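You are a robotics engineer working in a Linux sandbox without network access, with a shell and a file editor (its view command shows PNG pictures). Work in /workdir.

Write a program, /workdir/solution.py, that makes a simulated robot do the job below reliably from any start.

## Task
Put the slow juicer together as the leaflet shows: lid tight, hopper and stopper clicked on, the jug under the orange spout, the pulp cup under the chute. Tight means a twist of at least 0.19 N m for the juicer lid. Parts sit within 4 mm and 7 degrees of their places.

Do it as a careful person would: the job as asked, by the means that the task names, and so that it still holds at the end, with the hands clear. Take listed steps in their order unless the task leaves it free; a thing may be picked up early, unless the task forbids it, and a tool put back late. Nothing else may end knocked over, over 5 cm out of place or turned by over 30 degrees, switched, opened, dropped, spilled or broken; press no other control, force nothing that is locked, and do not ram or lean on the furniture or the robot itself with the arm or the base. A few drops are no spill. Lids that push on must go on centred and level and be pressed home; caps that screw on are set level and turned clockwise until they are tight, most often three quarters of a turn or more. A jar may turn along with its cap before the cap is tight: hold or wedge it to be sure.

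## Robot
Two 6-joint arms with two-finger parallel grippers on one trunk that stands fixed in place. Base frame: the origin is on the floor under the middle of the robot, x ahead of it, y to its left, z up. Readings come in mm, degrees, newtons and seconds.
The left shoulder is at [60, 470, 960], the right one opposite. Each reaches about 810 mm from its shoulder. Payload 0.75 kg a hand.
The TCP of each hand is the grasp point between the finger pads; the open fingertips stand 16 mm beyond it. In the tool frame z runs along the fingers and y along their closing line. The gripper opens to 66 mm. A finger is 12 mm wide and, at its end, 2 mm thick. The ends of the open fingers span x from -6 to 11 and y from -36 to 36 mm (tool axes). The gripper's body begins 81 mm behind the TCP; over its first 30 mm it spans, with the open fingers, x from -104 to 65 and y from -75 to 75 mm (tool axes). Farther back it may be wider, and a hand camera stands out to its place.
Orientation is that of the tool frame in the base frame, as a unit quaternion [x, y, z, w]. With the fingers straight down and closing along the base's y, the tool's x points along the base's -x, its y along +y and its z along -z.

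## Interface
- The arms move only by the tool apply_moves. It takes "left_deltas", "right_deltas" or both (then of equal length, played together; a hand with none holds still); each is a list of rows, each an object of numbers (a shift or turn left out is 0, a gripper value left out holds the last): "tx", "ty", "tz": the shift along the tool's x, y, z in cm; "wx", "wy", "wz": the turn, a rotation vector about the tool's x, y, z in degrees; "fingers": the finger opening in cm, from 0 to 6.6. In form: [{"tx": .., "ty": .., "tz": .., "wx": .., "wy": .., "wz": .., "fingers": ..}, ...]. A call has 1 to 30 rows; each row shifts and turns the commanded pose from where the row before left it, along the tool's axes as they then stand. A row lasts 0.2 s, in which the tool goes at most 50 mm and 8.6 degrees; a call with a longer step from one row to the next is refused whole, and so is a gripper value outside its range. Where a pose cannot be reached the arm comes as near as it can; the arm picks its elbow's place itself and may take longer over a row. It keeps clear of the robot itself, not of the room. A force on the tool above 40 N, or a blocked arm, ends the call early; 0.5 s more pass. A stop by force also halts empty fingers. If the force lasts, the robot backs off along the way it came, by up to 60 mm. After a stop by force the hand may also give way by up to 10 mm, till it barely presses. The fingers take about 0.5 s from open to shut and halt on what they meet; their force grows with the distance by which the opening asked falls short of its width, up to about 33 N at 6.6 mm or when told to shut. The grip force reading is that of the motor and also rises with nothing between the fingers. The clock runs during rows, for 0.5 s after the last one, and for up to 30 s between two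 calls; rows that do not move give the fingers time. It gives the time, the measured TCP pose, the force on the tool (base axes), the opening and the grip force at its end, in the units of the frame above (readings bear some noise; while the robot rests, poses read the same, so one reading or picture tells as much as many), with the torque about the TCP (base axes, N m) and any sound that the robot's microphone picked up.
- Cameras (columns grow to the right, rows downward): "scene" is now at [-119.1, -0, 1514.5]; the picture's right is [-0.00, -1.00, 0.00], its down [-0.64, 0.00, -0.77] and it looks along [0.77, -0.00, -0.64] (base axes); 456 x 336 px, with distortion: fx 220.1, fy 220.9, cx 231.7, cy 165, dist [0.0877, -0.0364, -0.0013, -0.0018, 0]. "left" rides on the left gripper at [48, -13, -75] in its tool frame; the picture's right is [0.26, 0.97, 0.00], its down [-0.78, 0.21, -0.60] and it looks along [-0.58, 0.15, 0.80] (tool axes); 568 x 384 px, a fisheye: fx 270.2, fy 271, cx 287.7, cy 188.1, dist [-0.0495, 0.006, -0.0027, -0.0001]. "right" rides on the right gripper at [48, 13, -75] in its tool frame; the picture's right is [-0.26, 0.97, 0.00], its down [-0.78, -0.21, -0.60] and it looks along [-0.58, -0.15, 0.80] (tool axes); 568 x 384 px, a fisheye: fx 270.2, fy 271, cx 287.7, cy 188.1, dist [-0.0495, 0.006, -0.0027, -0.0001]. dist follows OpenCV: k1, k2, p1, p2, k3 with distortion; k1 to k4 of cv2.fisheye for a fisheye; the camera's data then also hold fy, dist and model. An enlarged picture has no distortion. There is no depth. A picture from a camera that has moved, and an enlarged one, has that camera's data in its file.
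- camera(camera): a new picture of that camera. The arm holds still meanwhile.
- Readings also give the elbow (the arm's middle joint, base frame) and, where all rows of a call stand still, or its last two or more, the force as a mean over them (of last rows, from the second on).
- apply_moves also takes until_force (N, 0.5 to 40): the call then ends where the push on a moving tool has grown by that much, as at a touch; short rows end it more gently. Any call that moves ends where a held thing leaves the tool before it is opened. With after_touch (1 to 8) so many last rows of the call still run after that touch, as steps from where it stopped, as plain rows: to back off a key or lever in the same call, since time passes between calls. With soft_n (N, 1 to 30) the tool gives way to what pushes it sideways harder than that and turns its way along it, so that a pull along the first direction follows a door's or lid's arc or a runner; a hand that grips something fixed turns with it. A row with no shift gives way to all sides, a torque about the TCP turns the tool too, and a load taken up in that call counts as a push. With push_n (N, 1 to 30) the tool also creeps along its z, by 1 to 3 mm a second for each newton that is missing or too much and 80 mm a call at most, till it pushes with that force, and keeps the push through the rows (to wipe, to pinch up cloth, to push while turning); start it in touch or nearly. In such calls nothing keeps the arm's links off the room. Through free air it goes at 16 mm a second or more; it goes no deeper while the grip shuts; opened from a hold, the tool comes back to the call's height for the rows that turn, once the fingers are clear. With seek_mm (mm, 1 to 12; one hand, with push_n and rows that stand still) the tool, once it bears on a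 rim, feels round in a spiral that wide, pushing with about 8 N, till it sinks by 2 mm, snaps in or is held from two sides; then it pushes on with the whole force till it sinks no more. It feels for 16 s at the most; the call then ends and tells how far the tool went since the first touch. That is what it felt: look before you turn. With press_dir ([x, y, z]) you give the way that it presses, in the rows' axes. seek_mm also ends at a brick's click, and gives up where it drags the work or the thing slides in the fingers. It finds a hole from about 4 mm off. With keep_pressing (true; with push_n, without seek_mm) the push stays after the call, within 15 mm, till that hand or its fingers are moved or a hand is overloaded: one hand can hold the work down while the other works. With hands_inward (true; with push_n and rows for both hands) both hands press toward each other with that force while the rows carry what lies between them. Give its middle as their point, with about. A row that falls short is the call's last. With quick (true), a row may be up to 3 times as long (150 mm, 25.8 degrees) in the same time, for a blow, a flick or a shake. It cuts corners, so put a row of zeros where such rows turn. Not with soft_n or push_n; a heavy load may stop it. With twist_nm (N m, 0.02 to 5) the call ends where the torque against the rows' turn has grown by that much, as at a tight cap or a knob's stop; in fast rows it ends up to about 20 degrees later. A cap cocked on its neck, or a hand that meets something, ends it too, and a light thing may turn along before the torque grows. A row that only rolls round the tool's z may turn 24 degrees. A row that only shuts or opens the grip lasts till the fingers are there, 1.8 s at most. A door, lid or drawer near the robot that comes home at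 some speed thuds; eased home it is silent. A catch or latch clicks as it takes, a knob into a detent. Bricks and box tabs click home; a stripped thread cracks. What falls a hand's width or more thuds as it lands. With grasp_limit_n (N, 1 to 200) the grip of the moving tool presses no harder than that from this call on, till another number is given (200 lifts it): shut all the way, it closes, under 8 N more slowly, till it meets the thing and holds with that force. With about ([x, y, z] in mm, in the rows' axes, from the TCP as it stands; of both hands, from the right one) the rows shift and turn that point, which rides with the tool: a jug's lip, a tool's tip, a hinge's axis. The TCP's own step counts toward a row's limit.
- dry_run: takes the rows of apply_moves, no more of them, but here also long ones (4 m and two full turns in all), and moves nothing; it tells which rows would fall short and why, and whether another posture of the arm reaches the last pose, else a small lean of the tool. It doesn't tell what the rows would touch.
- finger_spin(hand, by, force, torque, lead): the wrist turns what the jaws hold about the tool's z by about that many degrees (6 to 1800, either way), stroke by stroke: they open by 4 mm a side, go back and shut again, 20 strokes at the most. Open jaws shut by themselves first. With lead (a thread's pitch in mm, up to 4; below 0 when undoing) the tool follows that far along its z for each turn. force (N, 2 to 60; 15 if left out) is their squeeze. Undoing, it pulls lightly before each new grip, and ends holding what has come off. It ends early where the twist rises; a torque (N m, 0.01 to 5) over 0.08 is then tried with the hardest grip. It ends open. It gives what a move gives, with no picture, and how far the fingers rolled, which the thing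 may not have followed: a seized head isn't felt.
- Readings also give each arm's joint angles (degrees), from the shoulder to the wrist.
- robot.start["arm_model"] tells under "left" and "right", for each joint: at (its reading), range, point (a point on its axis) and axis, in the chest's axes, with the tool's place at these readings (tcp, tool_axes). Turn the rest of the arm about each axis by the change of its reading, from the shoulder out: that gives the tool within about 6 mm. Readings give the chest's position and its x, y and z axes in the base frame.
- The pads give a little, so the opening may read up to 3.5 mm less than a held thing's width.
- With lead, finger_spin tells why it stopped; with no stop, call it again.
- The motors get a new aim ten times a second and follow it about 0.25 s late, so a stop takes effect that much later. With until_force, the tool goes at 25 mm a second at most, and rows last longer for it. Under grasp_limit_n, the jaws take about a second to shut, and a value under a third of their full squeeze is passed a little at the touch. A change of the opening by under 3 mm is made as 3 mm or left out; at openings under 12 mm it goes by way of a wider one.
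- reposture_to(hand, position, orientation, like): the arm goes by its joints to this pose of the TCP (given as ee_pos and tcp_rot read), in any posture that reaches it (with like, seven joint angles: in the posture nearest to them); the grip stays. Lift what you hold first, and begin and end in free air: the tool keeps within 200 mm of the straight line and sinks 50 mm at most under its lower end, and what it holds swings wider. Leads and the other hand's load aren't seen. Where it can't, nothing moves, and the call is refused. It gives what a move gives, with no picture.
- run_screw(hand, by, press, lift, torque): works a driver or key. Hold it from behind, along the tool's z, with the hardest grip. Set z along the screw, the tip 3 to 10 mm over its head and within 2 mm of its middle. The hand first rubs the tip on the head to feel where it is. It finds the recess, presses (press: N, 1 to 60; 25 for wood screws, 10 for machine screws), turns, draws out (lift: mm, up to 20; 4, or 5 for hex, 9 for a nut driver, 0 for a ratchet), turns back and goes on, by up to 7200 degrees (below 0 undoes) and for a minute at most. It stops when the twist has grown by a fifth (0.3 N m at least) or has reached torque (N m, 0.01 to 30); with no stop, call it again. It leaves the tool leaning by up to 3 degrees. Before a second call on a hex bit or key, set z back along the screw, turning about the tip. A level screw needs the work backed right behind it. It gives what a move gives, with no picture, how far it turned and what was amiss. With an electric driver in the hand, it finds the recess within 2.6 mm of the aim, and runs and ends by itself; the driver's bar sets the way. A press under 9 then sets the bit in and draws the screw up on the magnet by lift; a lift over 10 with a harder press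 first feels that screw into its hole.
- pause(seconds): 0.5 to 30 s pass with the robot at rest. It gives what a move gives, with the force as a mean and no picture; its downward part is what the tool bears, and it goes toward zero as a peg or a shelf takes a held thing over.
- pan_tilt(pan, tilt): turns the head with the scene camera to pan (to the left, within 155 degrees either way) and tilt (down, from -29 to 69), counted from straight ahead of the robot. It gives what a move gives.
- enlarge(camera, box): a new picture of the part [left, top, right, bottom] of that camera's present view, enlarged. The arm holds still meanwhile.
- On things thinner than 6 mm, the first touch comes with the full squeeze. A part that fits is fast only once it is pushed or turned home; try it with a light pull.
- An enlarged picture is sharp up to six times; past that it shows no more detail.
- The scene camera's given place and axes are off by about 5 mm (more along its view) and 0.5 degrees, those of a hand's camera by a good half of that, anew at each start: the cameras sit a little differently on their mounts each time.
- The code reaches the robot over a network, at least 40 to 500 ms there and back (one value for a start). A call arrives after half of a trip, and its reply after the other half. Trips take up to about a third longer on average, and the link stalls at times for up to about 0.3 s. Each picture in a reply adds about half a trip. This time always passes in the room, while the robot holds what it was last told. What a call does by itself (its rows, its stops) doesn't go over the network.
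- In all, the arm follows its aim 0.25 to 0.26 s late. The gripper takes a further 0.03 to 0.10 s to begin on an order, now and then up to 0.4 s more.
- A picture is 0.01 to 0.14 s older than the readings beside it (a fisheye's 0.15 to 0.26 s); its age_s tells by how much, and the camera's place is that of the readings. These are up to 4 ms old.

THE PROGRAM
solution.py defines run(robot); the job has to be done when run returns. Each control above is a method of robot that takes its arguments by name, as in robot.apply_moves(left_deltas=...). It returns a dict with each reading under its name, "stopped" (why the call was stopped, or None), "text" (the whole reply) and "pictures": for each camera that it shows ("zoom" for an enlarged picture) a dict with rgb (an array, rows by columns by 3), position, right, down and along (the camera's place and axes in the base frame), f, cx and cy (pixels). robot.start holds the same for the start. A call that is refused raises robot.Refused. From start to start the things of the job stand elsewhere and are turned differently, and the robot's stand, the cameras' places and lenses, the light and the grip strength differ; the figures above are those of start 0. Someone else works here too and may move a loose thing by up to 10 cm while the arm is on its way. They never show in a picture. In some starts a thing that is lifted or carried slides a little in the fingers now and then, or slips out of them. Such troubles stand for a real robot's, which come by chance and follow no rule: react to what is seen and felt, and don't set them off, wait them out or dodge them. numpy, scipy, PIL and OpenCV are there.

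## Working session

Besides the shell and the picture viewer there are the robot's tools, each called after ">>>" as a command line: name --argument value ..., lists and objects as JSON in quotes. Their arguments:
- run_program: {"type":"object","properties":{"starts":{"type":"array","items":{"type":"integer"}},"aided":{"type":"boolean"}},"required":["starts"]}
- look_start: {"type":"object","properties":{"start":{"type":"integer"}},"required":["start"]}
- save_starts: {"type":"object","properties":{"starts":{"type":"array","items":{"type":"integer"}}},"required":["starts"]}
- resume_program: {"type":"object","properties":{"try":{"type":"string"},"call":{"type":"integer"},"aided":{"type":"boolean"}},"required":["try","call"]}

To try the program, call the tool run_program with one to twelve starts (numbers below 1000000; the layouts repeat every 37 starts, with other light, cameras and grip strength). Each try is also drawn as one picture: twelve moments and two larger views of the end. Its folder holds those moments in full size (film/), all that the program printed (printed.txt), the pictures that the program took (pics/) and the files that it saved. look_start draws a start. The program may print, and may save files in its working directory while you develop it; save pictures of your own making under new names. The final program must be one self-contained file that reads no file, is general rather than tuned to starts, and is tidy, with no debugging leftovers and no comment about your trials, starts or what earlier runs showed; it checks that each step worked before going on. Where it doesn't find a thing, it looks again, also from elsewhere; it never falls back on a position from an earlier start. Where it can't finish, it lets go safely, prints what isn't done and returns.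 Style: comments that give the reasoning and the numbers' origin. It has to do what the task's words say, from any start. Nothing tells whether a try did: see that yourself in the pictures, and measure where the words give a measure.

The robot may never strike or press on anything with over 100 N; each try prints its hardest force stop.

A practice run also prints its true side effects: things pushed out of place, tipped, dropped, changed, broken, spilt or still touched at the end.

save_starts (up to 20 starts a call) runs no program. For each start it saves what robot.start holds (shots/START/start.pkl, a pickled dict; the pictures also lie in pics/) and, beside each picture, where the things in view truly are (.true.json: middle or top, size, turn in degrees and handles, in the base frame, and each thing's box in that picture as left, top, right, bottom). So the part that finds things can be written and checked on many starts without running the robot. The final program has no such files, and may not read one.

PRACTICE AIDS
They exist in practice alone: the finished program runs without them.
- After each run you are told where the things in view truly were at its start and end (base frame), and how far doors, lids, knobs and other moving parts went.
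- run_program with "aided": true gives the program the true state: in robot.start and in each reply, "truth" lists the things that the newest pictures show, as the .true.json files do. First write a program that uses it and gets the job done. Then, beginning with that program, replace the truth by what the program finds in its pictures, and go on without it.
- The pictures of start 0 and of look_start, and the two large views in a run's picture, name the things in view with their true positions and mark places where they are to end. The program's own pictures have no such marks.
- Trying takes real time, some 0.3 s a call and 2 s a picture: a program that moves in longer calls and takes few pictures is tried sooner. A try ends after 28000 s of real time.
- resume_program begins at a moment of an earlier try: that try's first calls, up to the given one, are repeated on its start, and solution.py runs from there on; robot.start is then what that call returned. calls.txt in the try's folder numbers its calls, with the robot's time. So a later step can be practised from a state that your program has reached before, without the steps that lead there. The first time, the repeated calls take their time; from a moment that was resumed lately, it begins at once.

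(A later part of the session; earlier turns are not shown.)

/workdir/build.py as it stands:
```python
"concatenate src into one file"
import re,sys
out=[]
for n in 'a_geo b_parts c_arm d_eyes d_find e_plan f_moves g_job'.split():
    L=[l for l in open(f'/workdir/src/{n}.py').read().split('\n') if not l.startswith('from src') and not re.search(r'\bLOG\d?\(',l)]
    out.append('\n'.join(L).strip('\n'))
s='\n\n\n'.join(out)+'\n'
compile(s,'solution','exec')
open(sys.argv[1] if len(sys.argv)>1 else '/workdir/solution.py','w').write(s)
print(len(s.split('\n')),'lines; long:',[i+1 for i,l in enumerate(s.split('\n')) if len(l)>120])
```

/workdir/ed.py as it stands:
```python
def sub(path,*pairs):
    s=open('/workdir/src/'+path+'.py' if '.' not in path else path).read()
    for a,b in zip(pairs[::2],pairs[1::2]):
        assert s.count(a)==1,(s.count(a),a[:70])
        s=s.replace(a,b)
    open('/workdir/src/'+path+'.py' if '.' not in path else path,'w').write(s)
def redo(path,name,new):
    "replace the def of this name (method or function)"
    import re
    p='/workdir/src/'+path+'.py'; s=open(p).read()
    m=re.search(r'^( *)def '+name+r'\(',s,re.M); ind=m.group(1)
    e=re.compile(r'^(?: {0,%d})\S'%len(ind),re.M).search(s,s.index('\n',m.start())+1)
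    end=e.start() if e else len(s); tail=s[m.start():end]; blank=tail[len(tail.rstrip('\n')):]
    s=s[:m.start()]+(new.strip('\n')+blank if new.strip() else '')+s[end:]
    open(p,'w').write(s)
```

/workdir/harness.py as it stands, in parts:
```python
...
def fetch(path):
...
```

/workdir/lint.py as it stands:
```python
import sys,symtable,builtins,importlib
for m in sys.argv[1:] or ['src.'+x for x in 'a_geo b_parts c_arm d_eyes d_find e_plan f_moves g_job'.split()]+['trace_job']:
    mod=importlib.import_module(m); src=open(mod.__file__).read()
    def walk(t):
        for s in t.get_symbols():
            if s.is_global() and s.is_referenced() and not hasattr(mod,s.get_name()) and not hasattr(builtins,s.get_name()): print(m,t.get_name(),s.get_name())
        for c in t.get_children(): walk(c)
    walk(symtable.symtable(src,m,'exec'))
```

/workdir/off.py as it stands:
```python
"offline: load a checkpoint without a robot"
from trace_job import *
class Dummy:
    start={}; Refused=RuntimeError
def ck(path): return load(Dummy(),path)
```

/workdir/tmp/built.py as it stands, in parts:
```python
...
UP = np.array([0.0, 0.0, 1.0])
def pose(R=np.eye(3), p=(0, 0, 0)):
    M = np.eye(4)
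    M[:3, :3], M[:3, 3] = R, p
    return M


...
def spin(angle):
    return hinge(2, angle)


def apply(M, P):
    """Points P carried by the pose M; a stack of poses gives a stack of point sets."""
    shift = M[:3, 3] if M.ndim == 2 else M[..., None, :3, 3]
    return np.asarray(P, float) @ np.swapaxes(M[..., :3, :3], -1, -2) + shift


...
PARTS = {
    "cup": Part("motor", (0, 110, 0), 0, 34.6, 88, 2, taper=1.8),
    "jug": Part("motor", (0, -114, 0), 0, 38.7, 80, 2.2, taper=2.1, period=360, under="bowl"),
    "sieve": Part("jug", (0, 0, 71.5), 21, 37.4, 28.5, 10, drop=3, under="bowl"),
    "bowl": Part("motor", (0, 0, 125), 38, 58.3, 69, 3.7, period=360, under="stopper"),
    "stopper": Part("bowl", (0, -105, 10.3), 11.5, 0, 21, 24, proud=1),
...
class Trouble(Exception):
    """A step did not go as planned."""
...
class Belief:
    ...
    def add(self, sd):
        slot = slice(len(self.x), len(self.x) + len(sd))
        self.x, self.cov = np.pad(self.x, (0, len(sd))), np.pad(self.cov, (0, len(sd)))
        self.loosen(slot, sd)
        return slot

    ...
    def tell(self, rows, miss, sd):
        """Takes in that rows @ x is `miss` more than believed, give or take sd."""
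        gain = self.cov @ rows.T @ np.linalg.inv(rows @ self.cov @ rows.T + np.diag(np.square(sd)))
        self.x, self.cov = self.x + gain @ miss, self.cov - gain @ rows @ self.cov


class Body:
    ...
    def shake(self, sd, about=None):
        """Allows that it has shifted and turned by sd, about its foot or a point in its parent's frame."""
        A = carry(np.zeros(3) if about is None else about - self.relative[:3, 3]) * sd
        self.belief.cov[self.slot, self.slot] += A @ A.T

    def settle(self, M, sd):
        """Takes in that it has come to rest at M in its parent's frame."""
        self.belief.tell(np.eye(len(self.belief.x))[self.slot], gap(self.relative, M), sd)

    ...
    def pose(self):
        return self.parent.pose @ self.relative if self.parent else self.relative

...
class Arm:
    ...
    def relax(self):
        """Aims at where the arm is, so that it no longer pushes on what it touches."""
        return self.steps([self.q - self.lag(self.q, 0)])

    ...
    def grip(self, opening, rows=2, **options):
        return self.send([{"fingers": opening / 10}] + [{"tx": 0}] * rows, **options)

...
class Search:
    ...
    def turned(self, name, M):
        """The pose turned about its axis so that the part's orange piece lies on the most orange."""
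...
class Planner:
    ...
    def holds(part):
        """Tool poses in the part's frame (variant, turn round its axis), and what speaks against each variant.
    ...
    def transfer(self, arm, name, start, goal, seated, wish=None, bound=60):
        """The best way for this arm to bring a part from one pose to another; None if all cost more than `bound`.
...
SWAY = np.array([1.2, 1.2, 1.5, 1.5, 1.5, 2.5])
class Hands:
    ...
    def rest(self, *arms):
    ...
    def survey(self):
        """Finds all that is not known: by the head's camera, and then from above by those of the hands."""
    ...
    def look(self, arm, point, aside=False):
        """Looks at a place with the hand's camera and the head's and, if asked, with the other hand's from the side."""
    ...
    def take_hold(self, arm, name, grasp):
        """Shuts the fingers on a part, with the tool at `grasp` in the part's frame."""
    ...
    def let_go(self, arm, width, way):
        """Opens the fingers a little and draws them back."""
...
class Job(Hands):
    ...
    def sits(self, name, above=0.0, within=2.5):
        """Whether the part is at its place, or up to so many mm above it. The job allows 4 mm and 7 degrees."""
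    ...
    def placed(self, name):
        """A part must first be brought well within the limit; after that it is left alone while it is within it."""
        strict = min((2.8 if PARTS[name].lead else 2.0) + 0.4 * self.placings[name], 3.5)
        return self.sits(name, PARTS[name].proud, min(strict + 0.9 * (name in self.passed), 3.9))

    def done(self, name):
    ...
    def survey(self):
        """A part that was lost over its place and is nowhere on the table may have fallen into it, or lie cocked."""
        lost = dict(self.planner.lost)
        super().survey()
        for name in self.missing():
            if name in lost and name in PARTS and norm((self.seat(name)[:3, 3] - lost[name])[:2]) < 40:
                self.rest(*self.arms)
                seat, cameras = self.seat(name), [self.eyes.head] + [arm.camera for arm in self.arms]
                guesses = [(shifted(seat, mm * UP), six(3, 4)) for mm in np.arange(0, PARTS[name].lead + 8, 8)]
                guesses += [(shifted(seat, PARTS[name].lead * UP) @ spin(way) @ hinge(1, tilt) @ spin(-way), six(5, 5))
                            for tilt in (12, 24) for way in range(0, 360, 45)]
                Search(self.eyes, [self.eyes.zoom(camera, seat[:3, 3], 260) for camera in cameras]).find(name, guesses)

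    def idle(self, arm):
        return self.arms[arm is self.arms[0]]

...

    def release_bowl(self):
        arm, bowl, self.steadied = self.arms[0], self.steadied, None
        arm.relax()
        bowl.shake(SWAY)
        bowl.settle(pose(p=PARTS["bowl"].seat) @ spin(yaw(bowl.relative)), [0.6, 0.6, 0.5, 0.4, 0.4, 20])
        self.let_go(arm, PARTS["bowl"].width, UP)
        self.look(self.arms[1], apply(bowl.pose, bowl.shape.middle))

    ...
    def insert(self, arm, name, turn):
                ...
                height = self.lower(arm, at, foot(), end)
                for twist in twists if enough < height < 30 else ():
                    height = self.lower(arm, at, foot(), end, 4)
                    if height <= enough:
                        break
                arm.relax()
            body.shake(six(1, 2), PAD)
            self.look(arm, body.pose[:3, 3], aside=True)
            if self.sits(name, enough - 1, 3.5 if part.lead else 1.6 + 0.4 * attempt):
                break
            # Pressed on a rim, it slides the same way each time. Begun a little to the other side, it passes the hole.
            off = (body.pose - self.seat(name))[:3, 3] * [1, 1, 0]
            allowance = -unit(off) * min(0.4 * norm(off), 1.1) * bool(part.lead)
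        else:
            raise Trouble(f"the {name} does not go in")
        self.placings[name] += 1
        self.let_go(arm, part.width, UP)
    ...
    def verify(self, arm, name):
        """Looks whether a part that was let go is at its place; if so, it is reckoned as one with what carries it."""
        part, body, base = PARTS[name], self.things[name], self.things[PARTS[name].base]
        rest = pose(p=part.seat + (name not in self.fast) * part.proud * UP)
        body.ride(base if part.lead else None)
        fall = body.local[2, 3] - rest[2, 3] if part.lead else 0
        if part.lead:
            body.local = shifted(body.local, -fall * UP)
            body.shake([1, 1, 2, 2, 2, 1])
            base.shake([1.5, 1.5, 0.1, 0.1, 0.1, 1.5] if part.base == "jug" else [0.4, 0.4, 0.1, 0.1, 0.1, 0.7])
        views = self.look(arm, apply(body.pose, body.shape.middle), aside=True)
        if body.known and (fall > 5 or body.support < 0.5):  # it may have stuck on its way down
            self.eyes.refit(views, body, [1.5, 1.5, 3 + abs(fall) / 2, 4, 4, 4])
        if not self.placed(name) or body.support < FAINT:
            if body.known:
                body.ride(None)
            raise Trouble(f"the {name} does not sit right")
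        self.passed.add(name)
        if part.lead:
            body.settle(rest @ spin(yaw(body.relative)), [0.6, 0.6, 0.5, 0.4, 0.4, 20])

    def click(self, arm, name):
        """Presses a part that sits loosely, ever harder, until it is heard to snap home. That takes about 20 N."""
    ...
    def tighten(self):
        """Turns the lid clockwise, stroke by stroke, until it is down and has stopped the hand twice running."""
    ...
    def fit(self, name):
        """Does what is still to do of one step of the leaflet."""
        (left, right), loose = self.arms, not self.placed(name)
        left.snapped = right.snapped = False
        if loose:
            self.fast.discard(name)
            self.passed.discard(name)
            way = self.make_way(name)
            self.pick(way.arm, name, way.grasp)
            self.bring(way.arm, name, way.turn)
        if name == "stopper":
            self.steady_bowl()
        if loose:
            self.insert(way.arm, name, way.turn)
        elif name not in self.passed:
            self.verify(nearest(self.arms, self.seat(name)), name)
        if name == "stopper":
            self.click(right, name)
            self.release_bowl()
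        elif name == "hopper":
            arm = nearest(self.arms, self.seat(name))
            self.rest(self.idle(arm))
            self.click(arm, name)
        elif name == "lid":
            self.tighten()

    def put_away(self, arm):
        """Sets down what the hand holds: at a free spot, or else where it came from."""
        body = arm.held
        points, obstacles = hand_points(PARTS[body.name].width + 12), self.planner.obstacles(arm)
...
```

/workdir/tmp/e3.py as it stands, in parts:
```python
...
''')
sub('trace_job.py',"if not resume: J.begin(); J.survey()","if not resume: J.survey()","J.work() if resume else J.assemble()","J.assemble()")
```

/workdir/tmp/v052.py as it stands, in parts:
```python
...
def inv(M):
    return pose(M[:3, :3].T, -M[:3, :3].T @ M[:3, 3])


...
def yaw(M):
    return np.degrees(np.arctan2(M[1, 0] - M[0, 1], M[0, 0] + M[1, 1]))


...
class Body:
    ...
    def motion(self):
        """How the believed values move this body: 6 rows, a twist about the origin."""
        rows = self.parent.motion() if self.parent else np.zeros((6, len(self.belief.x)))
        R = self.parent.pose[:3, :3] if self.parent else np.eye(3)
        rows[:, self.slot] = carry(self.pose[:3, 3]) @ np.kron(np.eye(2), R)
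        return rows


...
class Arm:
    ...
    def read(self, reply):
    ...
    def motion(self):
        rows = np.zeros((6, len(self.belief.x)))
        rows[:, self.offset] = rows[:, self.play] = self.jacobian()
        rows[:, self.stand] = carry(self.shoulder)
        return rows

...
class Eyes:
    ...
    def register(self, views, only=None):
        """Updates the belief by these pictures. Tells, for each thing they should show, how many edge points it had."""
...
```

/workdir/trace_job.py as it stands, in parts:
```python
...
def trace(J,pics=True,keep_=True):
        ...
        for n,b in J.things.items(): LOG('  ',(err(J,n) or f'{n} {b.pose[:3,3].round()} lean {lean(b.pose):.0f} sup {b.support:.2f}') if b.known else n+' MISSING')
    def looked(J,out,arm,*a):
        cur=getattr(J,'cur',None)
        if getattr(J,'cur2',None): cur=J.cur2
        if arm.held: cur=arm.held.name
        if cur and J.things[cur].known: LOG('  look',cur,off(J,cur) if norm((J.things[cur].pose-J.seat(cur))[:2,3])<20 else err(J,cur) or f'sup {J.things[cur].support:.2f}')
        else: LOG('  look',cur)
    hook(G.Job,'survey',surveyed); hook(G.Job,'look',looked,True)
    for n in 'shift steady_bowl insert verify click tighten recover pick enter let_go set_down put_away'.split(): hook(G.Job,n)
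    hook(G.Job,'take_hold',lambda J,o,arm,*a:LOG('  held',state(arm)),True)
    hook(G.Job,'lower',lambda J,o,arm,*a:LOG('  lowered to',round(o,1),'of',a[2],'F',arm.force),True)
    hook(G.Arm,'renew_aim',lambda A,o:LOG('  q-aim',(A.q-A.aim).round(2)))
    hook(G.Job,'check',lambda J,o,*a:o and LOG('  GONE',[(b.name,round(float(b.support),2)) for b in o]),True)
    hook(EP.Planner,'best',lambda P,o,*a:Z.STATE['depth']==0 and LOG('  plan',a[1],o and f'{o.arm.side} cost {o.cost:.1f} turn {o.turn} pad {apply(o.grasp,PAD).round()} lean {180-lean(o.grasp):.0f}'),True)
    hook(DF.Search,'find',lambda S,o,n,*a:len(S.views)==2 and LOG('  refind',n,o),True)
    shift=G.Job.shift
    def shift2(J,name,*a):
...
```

>>> run_program --starts '[36,74,38,40,78,42,81,46]'

```text
start 36: the program ran to its end; ended at 1890 s after 1024 calls; force stops 0; side effects: none; picture: runs/052_start36/film.png
truly, at the start (base frame, mm): juice jug middle [372.0, -347.0, 803.0], turned -53.0 degrees; froth sieve middle [450.0, -158.0, 772.0], turned 22.0 degrees; pulp cup middle [363.0, 416.0, 807.0], turned -143.0 degrees; juicer bowl middle [604.0, 19.0, 796.0], turned -90.0 degrees; wiper cage middle [604.0, 215.0, 788.0], turned -90.0 degrees; juicer strainer middle [561.0, 454.0, 785.0], turned 36.0 degrees; juicer auger middle [476.0, 242.0, 794.0], turned -90.0 degrees; juicer pusher middle [378.0, 242.0, 807.0], turned -90.0 degrees; spout stopper middle [445.0, 397.0, 771.0], turned 27.0 degrees; juicer lid middle [604.0, -195.0, 794.0], turned -90.0 degrees; juicer hopper middle [590.0, -343.0, 782.0], turned -20.0 degrees; juicer motor middle [421.0, 20.0, 838.0], turned -90.0 degrees; long bamboo board middle [506.0, 20.0, 751.0], turned -90.0 degrees
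truly, at the end (base frame, mm): juice jug middle [404.0, -93.0, 803.0], turned -91.0 degrees; froth sieve middle [420.0, -93.0, 844.0], turned 22.0 degrees; pulp cup middle [419.0, 130.0, 807.0], turned 171.0 degrees; juicer bowl middle [420.0, 15.0, 921.0], turned -92.0 degrees; wiper cage middle [419.0, 21.0, 921.0], turned -92.0 degrees; juicer strainer middle [419.0, 20.0, 924.0], turned -39.0 degrees; juicer pusher middle [420.0, 21.0, 1021.0], turned -16.0 degrees; spout stopper middle [417.0, -84.0, 906.0], turned -44.0 degrees; juicer lid middle [420.0, 21.0, 983.0], turned 19.0 degrees; juicer hopper middle [420.0, 21.0, 1031.0], turned 99.0 degrees
Trying again: the stopper is not where it was.
Trying again: the stopper is not where it was.
The juicer is put together.

start 74: the program ran to its end; ended at 1441 s after 843 calls; force stops 0; side effects: none; picture: runs/052_start74/film.png
truly, at the start (base frame, mm): juice jug middle [425.0, -383.0, 803.0], turned -24.0 degrees; froth sieve middle [438.0, -194.0, 772.0], turned 168.0 degrees; pulp cup middle [479.0, 232.0, 807.0], turned 95.0 degrees; juicer bowl middle [604.0, -31.0, 796.0], turned -90.0 degrees; wiper cage middle [604.0, 165.0, 788.0], turned -90.0 degrees; juicer strainer middle [674.0, 332.0, 791.0], turned 53.0 degrees; juicer auger middle [520.0, 403.0, 782.0], turned -9.0 degrees; juicer pusher middle [430.0, 403.0, 795.0], turned 2.0 degrees; spout stopper middle [406.0, 227.0, 771.0], turned -106.0 degrees; juicer lid middle [590.0, -257.0, 794.0], turned -166.0 degrees; juicer hopper middle [642.0, -411.0, 782.0], turned -13.0 degrees; juicer motor middle [421.0, -30.0, 838.0], turned -90.0 degrees
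truly, at the end (base frame, mm): juice jug middle [405.0, -143.0, 803.0], turned -90.0 degrees; froth sieve middle [421.0, -142.0, 844.0], turned 170.0 degrees; pulp cup middle [420.0, 79.0, 807.0], turned 83.0 degrees; juicer bowl middle [420.0, -36.0, 921.0], turned -89.0 degrees; wiper cage middle [420.0, -29.0, 921.0], turned -90.0 degrees; juicer strainer middle [419.0, -29.0, 924.0], turned 24.0 degrees; juicer pusher middle [419.0, -30.0, 1021.0], turned -148.0 degrees; spout stopper middle [422.0, -135.0, 906.0], turned -121.0 degrees; juicer lid middle [420.0, -30.0, 983.0], turned -36.0 degrees; juicer hopper middle [420.0, -30.0, 1031.0], turned 48.0 degrees
The juicer is put together.

start 38: the program ran to its end; ended at 1324 s after 819 calls; force stops 0; side effects: none; picture: runs/052_start38/film.png
truly, at the start (base frame, mm): juice jug middle [420.0, -268.0, 803.0], turned -113.0 degrees; froth sieve middle [424.0, -51.0, 772.0], turned 87.0 degrees; pulp cup middle [391.0, 450.0, 807.0], turned -90.0 degrees; juicer bowl middle [604.0, 119.0, 796.0], turned -90.0 degrees; wiper cage middle [604.0, 315.0, 788.0], turned -90.0 degrees; juicer strainer middle [604.0, 455.0, 791.0], turned -90.0 degrees; juicer auger middle [486.0, 490.0, 794.0], turned 32.0 degrees; juicer pusher middle [402.0, 366.0, 807.0], turned 73.0 degrees; spout stopper middle [376.0, 533.0, 759.0], turned 28.0 degrees; juicer lid middle [604.0, -95.0, 794.0], turned -90.0 degrees; juicer hopper middle [569.0, -258.0, 782.0], turned 144.0 degrees; juicer motor middle [421.0, 120.0, 838.0], turned -90.0 degrees
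truly, at the end (base frame, mm): juice jug middle [404.0, 6.0, 803.0], turned -89.0 degrees; froth sieve middle [420.0, 7.0, 844.0], turned 72.0 degrees; pulp cup middle [422.0, 229.0, 807.0], turned -115.0 degrees; juicer bowl middle [420.0, 115.0, 921.0], turned -91.0 degrees; wiper cage middle [420.0, 120.0, 921.0], turned -91.0 degrees; juicer strainer middle [421.0, 122.0, 924.0], turned -137.0 degrees; juicer pusher middle [421.0, 121.0, 1021.0], turned 56.0 degrees; spout stopper middle [419.0, 16.0, 906.0], turned -79.0 degrees; juicer lid middle [420.0, 121.0, 983.0], turned -7.0 degrees; juicer hopper middle [420.0, 121.0, 1031.0], turned -98.0 degrees
The juicer is put together.

start 40: the program ran to its end; ended at 1481 s after 896 calls; force stops 0; side effects: none; picture: runs/052_start40/film.png
truly, at the start (base frame, mm): juice jug middle [366.0, -404.0, 798.0], turned -62.0 degrees; froth sieve middle [329.0, -175.0, 772.0], turned -13.0 degrees; pulp cup middle [337.0, 392.0, 807.0], turned 170.0 degrees; juicer bowl middle [554.0, 19.0, 796.0], turned -90.0 degrees; wiper cage middle [554.0, 215.0, 788.0], turned -90.0 degrees; juicer strainer middle [566.0, 400.0, 791.0], turned 11.0 degrees; juicer auger middle [426.0, 242.0, 794.0], turned -90.0 degrees; juicer pusher middle [328.0, 242.0, 807.0], turned -90.0 degrees; spout stopper middle [560.0, 309.0, 771.0], turned 102.0 degrees; juicer lid middle [530.0, -190.0, 794.0], turned -99.0 degrees; juicer hopper middle [570.0, -359.0, 782.0], turned -3.0 degrees; juicer motor middle [371.0, 20.0, 838.0], turned -90.0 degrees; long bamboo board middle [456.0, 20.0, 751.0], turned -90.0 degrees
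truly, at the end (base frame, mm): juice jug middle [353.0, -93.0, 803.0], turned -91.0 degrees; froth sieve middle [368.0, -94.0, 844.0], turned -14.0 degrees; pulp cup middle [372.0, 130.0, 807.0], turned 156.0 degrees; juicer bowl middle [370.0, 13.0, 921.0], turned -93.0 degrees; wiper cage middle [370.0, 20.0, 921.0], turned -94.0 degrees; juicer strainer middle [369.0, 19.0, 924.0], turned -137.0 degrees; juicer pusher middle [369.0, 18.0, 1021.0], turned 162.0 degrees; spout stopper middle [364.0, -86.0, 906.0], turned 27.0 degrees; juicer lid middle [370.0, 19.0, 983.0], turned 24.0 degrees; juicer hopper middle [370.0, 19.0, 1031.0], turned 52.0 degrees
Trying again: the stopper is not where it was.
Trying again: the strainer slipped out of the fingers.
Trying again: the lid slipped out of the fingers.
The juicer is put together.

start 78: the program ran to its end; ended at 1335 s after 893 calls; force stops 1, the hardest at 40 N; side effects: none; picture: runs/052_start78/film.png
truly, at the start (base frame, mm): juice jug middle [448.0, -361.0, 803.0], turned 0.0 degrees; froth sieve middle [479.0, -241.0, 772.0], turned -11.0 degrees; pulp cup middle [365.0, 309.0, 803.0], turned 70.0 degrees; juicer bowl middle [654.0, -31.0, 796.0], turned -90.0 degrees; wiper cage middle [654.0, 165.0, 788.0], turned -90.0 degrees; juicer strainer middle [721.0, 365.0, 787.0], turned -117.0 degrees; juicer auger middle [520.0, 402.0, 782.0], turned -85.0 degrees; juicer pusher middle [425.0, 213.0, 807.0], turned 141.0 degrees; spout stopper middle [522.0, 203.0, 771.0], turned -112.0 degrees; juicer lid middle [654.0, -245.0, 794.0], turned -90.0 degrees; juicer hopper middle [572.0, -391.0, 782.0], turned -149.0 degrees; juicer motor middle [471.0, -30.0, 838.0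], turned -90.0 degrees; long bamboo board middle [556.0, -30.0, 751.0], turned -90.0 degrees
truly, at the end (base frame, mm): juice jug middle [455.0, -143.0, 803.0], turned -91.0 degrees; froth sieve middle [472.0, -142.0, 844.0], turned 5.0 degrees; pulp cup middle [470.0, 80.0, 807.0], turned 83.0 degrees; juicer bowl middle [470.0, -35.0, 921.0], turned -92.0 degrees; wiper cage middle [471.0, -29.0, 921.0], turned -91.0 degrees; juicer strainer middle [470.0, -30.0, 924.0], turned -161.0 degrees; juicer pusher middle [470.0, -28.0, 1021.0], turned 20.0 degrees; spout stopper middle [467.0, -134.0, 906.0], turned -102.0 degrees; juicer lid middle [470.0, -29.0, 983.0], turned 41.0 degrees; juicer hopper middle [470.0, -29.0, 1031.0], turned -75.0 degrees
Trying again: the right arm was stopped: stopped in row 6 (right hand): the arm was blocked; the commanded pose is now the measured one.
Trying again: the auger slipped out of the fingers.
The juicer is put together.

start 42: the program ran to its end; ended at 1229 s after 842 calls; force stops 0; side effects: none; picture: runs/052_start42/film.png
truly, at the start (base frame, mm): juice jug middle [455.0, -301.0, 803.0], turned 125.0 degrees; froth sieve middle [401.0, -101.0, 772.0], turned -133.0 degrees; pulp cup middle [538.0, 409.0, 807.0], turned 167.0 degrees; juicer bowl middle [654.0, 69.0, 796.0], turned -90.0 degrees; wiper cage middle [654.0, 265.0, 788.0], turned -90.0 degrees; juicer strainer middle [676.0, 445.0, 791.0], turned 35.0 degrees; juicer auger middle [543.0, 305.0, 794.0], turned -178.0 degrees; juicer pusher middle [416.0, 403.0, 807.0], turned -87.0 degrees; spout stopper middle [425.0, 482.0, 759.0], turned -159.0 degrees; juicer lid middle [654.0, -145.0, 794.0], turned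 -90.0 degrees; juicer hopper middle [602.0, -372.0, 770.0], turned 130.0 degrees; juicer motor middle [471.0, 70.0, 838.0], turned -90.0 degrees
truly, at the end (base frame, mm): juice jug middle [455.0, -42.0, 803.0], turned -89.0 degrees; froth sieve middle [471.0, -42.0, 844.0], turned -132.0 degrees; pulp cup middle [471.0, 180.0, 807.0], turned 133.0 degrees; juicer bowl middle [471.0, 64.0, 921.0], turned -91.0 degrees; wiper cage middle [473.0, 70.0, 921.0], turned -92.0 degrees; juicer strainer middle [471.0, 69.0, 924.0], turned 3.0 degrees; juicer pusher middle [472.0, 69.0, 1021.0], turned 153.0 degrees; spout stopper middle [470.0, -35.0, 906.0], turned -84.0 degrees; juicer lid middle [471.0, 70.0, 983.0], turned 54.0 degrees; juicer hopper middle [471.0, 70.0, 1031.0], turned -126.0 degrees
The juicer is put together.

start 81: the program ran to its end; ended at 1537 s after 826 calls; force stops 0; side effects: none; picture: runs/052_start81/film.png
truly, at the start (base frame, mm): juice jug middle [420.0, -307.0, 803.0], turned -25.0 degrees; froth sieve middle [343.0, -105.0, 772.0], turned -44.0 degrees; pulp cup middle [471.0, 304.0, 807.0], turned -98.0 degrees; juicer bowl middle [604.0, 69.0, 796.0], turned -90.0 degrees; wiper cage middle [604.0, 265.0, 788.0], turned -90.0 degrees; juicer strainer middle [617.0, 487.0, 787.0], turned -152.0 degrees; juicer auger middle [364.0, 300.0, 794.0], turned -109.0 degrees; juicer pusher middle [411.0, 540.0, 771.0], turned -33.0 degrees; spout stopper middle [481.0, 466.0, 771.0], turned -111.0 degrees; juicer lid middle [604.0, -145.0, 794.0], turned -90.0 degrees; juicer hopper middle [608.0, -309.0, 782.0], turned 15.0 degrees; juicer motor middle [421.0, 70.0, 838.0], turned -90.0 degrees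; long bamboo board middle [506.0, 70.0, 751.0], turned -90.0 degrees
truly, at the end (base frame, mm): juice jug middle [404.0, -42.0, 803.0], turned -90.0 degrees; froth sieve middle [420.0, -42.0, 844.0], turned -45.0 degrees; pulp cup middle [420.0, 180.0, 807.0], turned -114.0 degrees; juicer bowl middle [420.0, 65.0, 921.0], turned -91.0 degrees; wiper cage middle [419.0, 72.0, 921.0], turned -91.0 degrees; juicer strainer middle [419.0, 72.0, 924.0], turned 149.0 degrees; juicer pusher middle [419.0, 72.0, 1021.0], turned 137.0 degrees; spout stopper middle [418.0, -34.0, 906.0], turned 126.0 degrees; juicer lid middle [420.0, 71.0, 983.0], turned -5.0 degrees; juicer hopper middle [420.0, 71.0, 1031.0], turned -20.0 degrees
Trying again: the jug is not where it was.
The juicer is put together.

start 46: the program ran to its end; ended at 1283 s after 888 calls; force stops 0; side effects: none; picture: runs/052_start46/film.png
truly, at the start (base frame, mm): juice jug middle [357.0, -324.0, 803.0], turned -38.0 degrees; froth sieve middle [324.0, -160.0, 772.0], turned 128.0 degrees; pulp cup middle [293.0, 406.0, 807.0], turned -156.0 degrees; juicer bowl middle [554.0, 19.0, 796.0], turned -90.0 degrees; wiper cage middle [554.0, 215.0, 788.0], turned -90.0 degrees; juicer strainer middle [641.0, 365.0, 788.0], turned -28.0 degrees; juicer auger middle [426.0, 242.0, 794.0], turned -90.0 degrees; juicer pusher middle [321.0, 286.0, 807.0], turned -141.0 degrees; spout stopper middle [388.0, 334.0, 771.0], turned 46.0 degrees; juicer lid middle [522.0, -203.0, 794.0], turned -99.0 degrees; juicer hopper middle [517.0, -378.0, 782.0], turned -55.0 degrees; juicer motor middle [371.0, 20.0, 838.0], turned -90.0 degrees; long bamboo board middle [456.0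, 20.0, 751.0], turned -90.0 degrees
truly, at the end (base frame, mm): juice jug middle [355.0, -92.0, 803.0], turned -91.0 degrees; froth sieve middle [372.0, -94.0, 844.0], turned 170.0 degrees; pulp cup middle [370.0, 131.0, 807.0], turned 142.0 degrees; juicer bowl middle [371.0, 14.0, 921.0], turned -92.0 degrees; wiper cage middle [371.0, 20.0, 921.0], turned -93.0 degrees; juicer strainer middle [371.0, 21.0, 924.0], turned -80.0 degrees; juicer pusher middle [370.0, 20.0, 1021.0], turned -67.0 degrees; spout stopper middle [367.0, -85.0, 906.0], turned 161.0 degrees; juicer lid middle [371.0, 20.0, 983.0], turned -1.0 degrees; juicer hopper middle [371.0, 20.0, 1031.0], turned -75.0 degrees
The juicer is put together.
```

View /workdir/runs/052_start40/film.png

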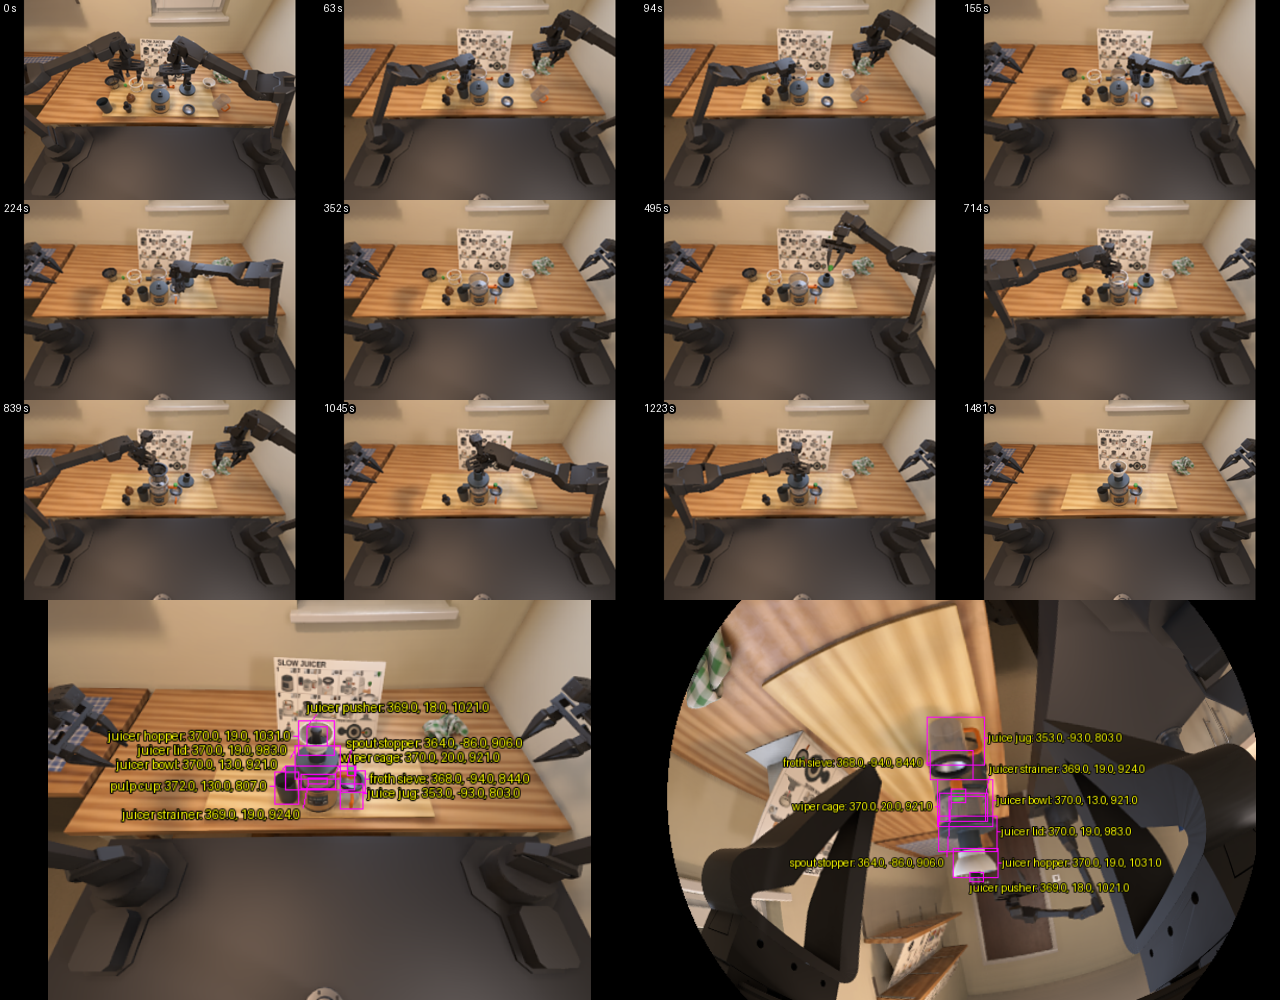

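```bash
cd /workdir && cat > tmp/t.py <<'EOF'
from off import *
import glob,re
for s in (56,58,64,63,41,44,48):
    run=f'runs/047_start{s}'
    marks=[(int(m.group(1)),m.group(2)) for m in re.finditer(r'\[ *(\d+)\] == FIT (\w+)',open(run+'/log.txt').read())]
    out=[]
    for n in ('cage','lid','hopper','pusher',None):
        c=[k for k,m in marks if m==n][0] if n else 9999
        f=max(f for f in glob.glob(run+'/look*.pkl') if int(f[-8:-4])<=c)
        J,v=fetch(f); J.eyes.register(v); T=J.robot.truth
        b=(inv(J.things['motor'].pose)@J.things['stopper'].pose)[:2,3]+[0,105]
        t=np.array(T['stopper']['centre'])[:2]-T['motor']['centre'][:2]+[0,105]
        out.append(f"{n or 'end'} {b[0]:.1f}/{t[0]:.0f} ({T['bowl']['yaw']+90:.0f})")
    print(s,' | '.join(out))
EOF
./py tmp/t.py
```

```text
56 cage -5.1/-5 (-3) | lid -5.3/-5 (-3) | hopper -1.4/-1 (0) | pusher -1.5/-1 (0) | end -1.5/-1 (0)
58 cage -2.6/-5 (-3) | lid -2.0/-5 (-3) | hopper 2.2/-1 (0) | pusher 2.0/0 (0) | end 2.1/0 (0)
64 cage -2.3/-4 (-2) | lid -2.5/-4 (-2) | hopper -2.6/-3 (-1) | pusher -2.5/-3 (-1) | end -2.5/-3 (-1)
63 cage -3.3/-3 (-1) | lid 0.5/1 (0) | hopper -3.8/-3 (-2) | pusher -3.7/-2 (-1) | end -3.6/-2 (-1)
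41 cage -5.4/-4 (-2) | lid -5.8/-4 (-2) | hopper -0.4/2 (1) | pusher -0.3/1 (1) | end -0.4/1 (1)
44 cage -4.7/-5 (-2) | lid -4.9/-4 (-2) | hopper -0.1/1 (1) | pusher -0.1/0 (1) | end -0.1/1 (1)
48 cage -3.4/-5 (-3) | lid -0.2/-2 (-1) | hopper -1.8/-3 (-2) | pusher -1.9/-2 (-1) | end -1.7/-2 (-1)
```

```bash
cd /workdir && cat > tmp/t.py <<'EOF'
from off import *
import glob,re
for run in sorted(glob.glob('runs/047_start*')+glob.glob('runs/051_start*')):
    out=[]
    for n in ('cup','jug','bowl','stopper','pusher'):
        fs=sorted(glob.glob(f'{run}/ck_*_{n}.pkl'))
        if not fs: continue
        J=ck(fs[0]); m,b=J.things['motor'],J.things['board']
        r=(m.motion()-b.motion())[5]
        out.append(f"{n} {yaw(inv(b.pose)@m.pose):.1f}~{np.sqrt(r@J.belief.cov@r):.1f}")
    print(run[5:],f'board {yaw(b.pose):.1f}',' | '.join(out))
EOF
./py tmp/t.py
```

```text
047_start41 board 0.1 cup 0.2~2.1 | jug 0.0~0.4 | bowl -0.0~0.3 | stopper 0.1~0.7 | pusher 0.9~0.5
047_start44 board 0.2 cup -0.7~1.9 | jug 0.2~0.5 | bowl 0.1~0.3 | stopper 0.2~0.7 | pusher 0.4~0.5
047_start48 board 0.3 cup -0.9~1.9 | jug -0.6~0.6 | bowl -0.6~0.2 | stopper -0.5~0.7 | pusher -1.0~0.5
047_start56 board 0.1 cup 0.3~1.9 | jug 0.1~0.4 | bowl -0.0~0.2 | stopper -0.0~0.7 | pusher 0.4~0.4
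047_start58 board 0.5 cup -1.2~1.9 | jug -1.0~0.6 | bowl -0.8~0.3 | stopper -0.8~0.7 | pusher -1.5~0.4
047_start62 board -0.3 cup -0.6~2.0 | jug -0.5~0.4 | bowl -0.5~0.2 | stopper -0.4~0.7
047_start63 board -0.0 cup -0.1~1.9 | jug 0.2~0.6 | bowl 0.1~0.3 | stopper 0.1~0.7 | pusher 0.4~0.5
047_start64 board 0.3 cup -0.0~1.9 | jug -0.1~0.6 | bowl -0.3~0.2 | stopper -0.3~0.7 | pusher -0.2~0.5
051_start30 board -0.2 cup -0.2~1.8 | jug -0.4~0.5 | bowl -0.5~0.2 | stopper -0.4~0.7
051_start67 board 0.2 cup -0.9~1.9 | jug -0.6~0.5 | bowl -0.6~0.2 | stopper -0.6~0.7
051_start93 board 0.0 cup -0.0~1.8 | jug -0.0~0.5 | bowl -0.1~0.3 | stopper -0.1~0.7
051_start99 board -0.5 cup -0.1~1.9 | jug -0.2~0.4 | bowl -0.2~0.2 | stopper -0.2~0.7
```

```bash
cd /workdir && cat > tmp/e.py <<'EOF'
from ed import *
redo('g_job','release_bowl','''
    def release_bowl(self, arm):
        bowl, self.steadied = self.things["bowl"], None
        arm.relax()
        bowl.shake(SWAY)
        bowl.settle(pose(p=PARTS["bowl"].seat) @ spin(yaw(bowl.relative)), [0.6, 0.6, 0.5, 0.4, 0.4, 20])
        self.let_go(arm, arm.opening + 2, UP)
        self.look(self.arms[1], apply(bowl.pose, bowl.shape.middle))

    def square_bowl(self):
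        """The bowl's play on the motor can leave its spout 6 mm ahead of or behind its place over the jug.

        The fingers then shut lightly on the stopper from where it should be, which swings the bowl back.
        """
        arm, stopper = self.arms[1], self.things["stopper"]
        for _ in range(3):
            self.rest(*self.arms)
            self.look(arm, stopper.pose[:3, 3], aside=True)
            place = self.things["motor"].pose @ pose(p=np.add(PARTS["bowl"].seat, PARTS["stopper"].seat))
            LOG('   spout off',(inv(place) @ stopper.pose)[:3,3].round(1))
            if abs((inv(place) @ stopper.pose)[0, 3]) < 2.2:
                break
            way = self.planner.transfer(arm, "stopper", place, place, True, lambda holds: 100 * holds[..., 1, 1] ** 2)
            if way is None:
                raise Trouble("the bowl cannot be turned back")
            arm.grip(48, grasp_limit_n=11)
            self.take_hold(arm, "stopper", inv(stopper.pose) @ place @ spin(way.turn) @ way.grasp)
            self.release_bowl(arm)
''')
sub('g_job','''            self.click(right, name)
            self.release_bowl()
''','''            self.click(right, name)
            self.release_bowl(left)
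''','''                    self.release_bowl()
''','''                    self.release_bowl(arm)
''','''            self.tighten()

''','''            self.tighten()
        elif name == "pusher":
            self.square_bowl()

''',
'''        strict = min((2.8 if PARTS[name].lead else 2.0) + 0.4 * self.placings[name], 3.5)
        return self.sits(name, PARTS[name].proud, min(strict + 0.9 * (name in self.passed), 3.9))
''','''        strict = min((2.8 if PARTS[name].lead else 1.7) + 0.4 * self.placings[name], 3.5)
        return self.sits(name, PARTS[name].proud, min(strict + 1.3 * (name in self.passed), 3.9))
''',
'''3.5 if part.lead else 1.6 + 0.4 * attempt''','''3.5 if part.lead else 1.3 + 0.3 * attempt''',
'''            base.shake([1.5, 1.5, 0.1, 0.1, 0.1, 1.5] if part.base == "jug" else [0.4, 0.4, 0.1, 0.1, 0.1, 0.7])
''','''            play = {"jug": (1.5, 1.5), "motor": (0.2, 0.1)}.get(part.base, (0.4, 0.7))  # mm and degrees
            base.shake([play[0], play[0], 0.1, 0.1, 0.1, play[1]])
''',
'''        super().survey()
''','''        super().survey()
        self.square_motor()
''',
'''    def idle(self, arm):''','''    def square_motor(self):
        """Only its small key shows how the motor is turned. If it looks square to the board, that shows it better."""
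        motor, board = self.things["motor"], self.things["board"]
        if motor.known and abs(askew := yaw(inv(board.pose) @ motor.pose)) < 4:
            self.belief.tell((motor.motion() - board.motion())[5:], [-askew], [0.1])

    def idle(self, arm):''')
sub('trace_job.py',"'shift steady_bowl insert","'square_bowl release_bowl shift steady_bowl insert")
EOF
PYTHONPATH=. python3 tmp/e.py; python3 --version; python3 build.py tmp/built.py; ./py lint.py | grep -v b_parts; ls runs/047_start6[34]/ck_*pusher* ; tail -12 runs/047_start64/log.txt | cut -c1-100 | head -3; grep "verify .* pusher" runs/047_start6[34]/log.txt
```

```text
Python 3.13.15
2256 lines; long: []
runs/047_start63/ck_0802_pusher.pkl
runs/047_start64/ck_0856_pusher.pkl
[ 927]    sieve: est-true [-1.8 -3.2 -0.2] lean 0.3/0 yaw -0.4/-77 foot 828.9/829.0 sup 0.93
[ 927]    bowl: est-true [-3.3 -2.3  0.9] lean 0.0/0 yaw -0.8/-1 foot 882.9/882.0 sup 0.86
[ 927]    stopper: est-true [-2.9 -2.6  0.7] lean 0.3/0 yaw -31.8/-85 foot 892.7/892.0 sup 0.96
runs/047_start63/log.txt:[ 862]  verify left pusher 
runs/047_start64/log.txt:[ 914]  verify left pusher 
```

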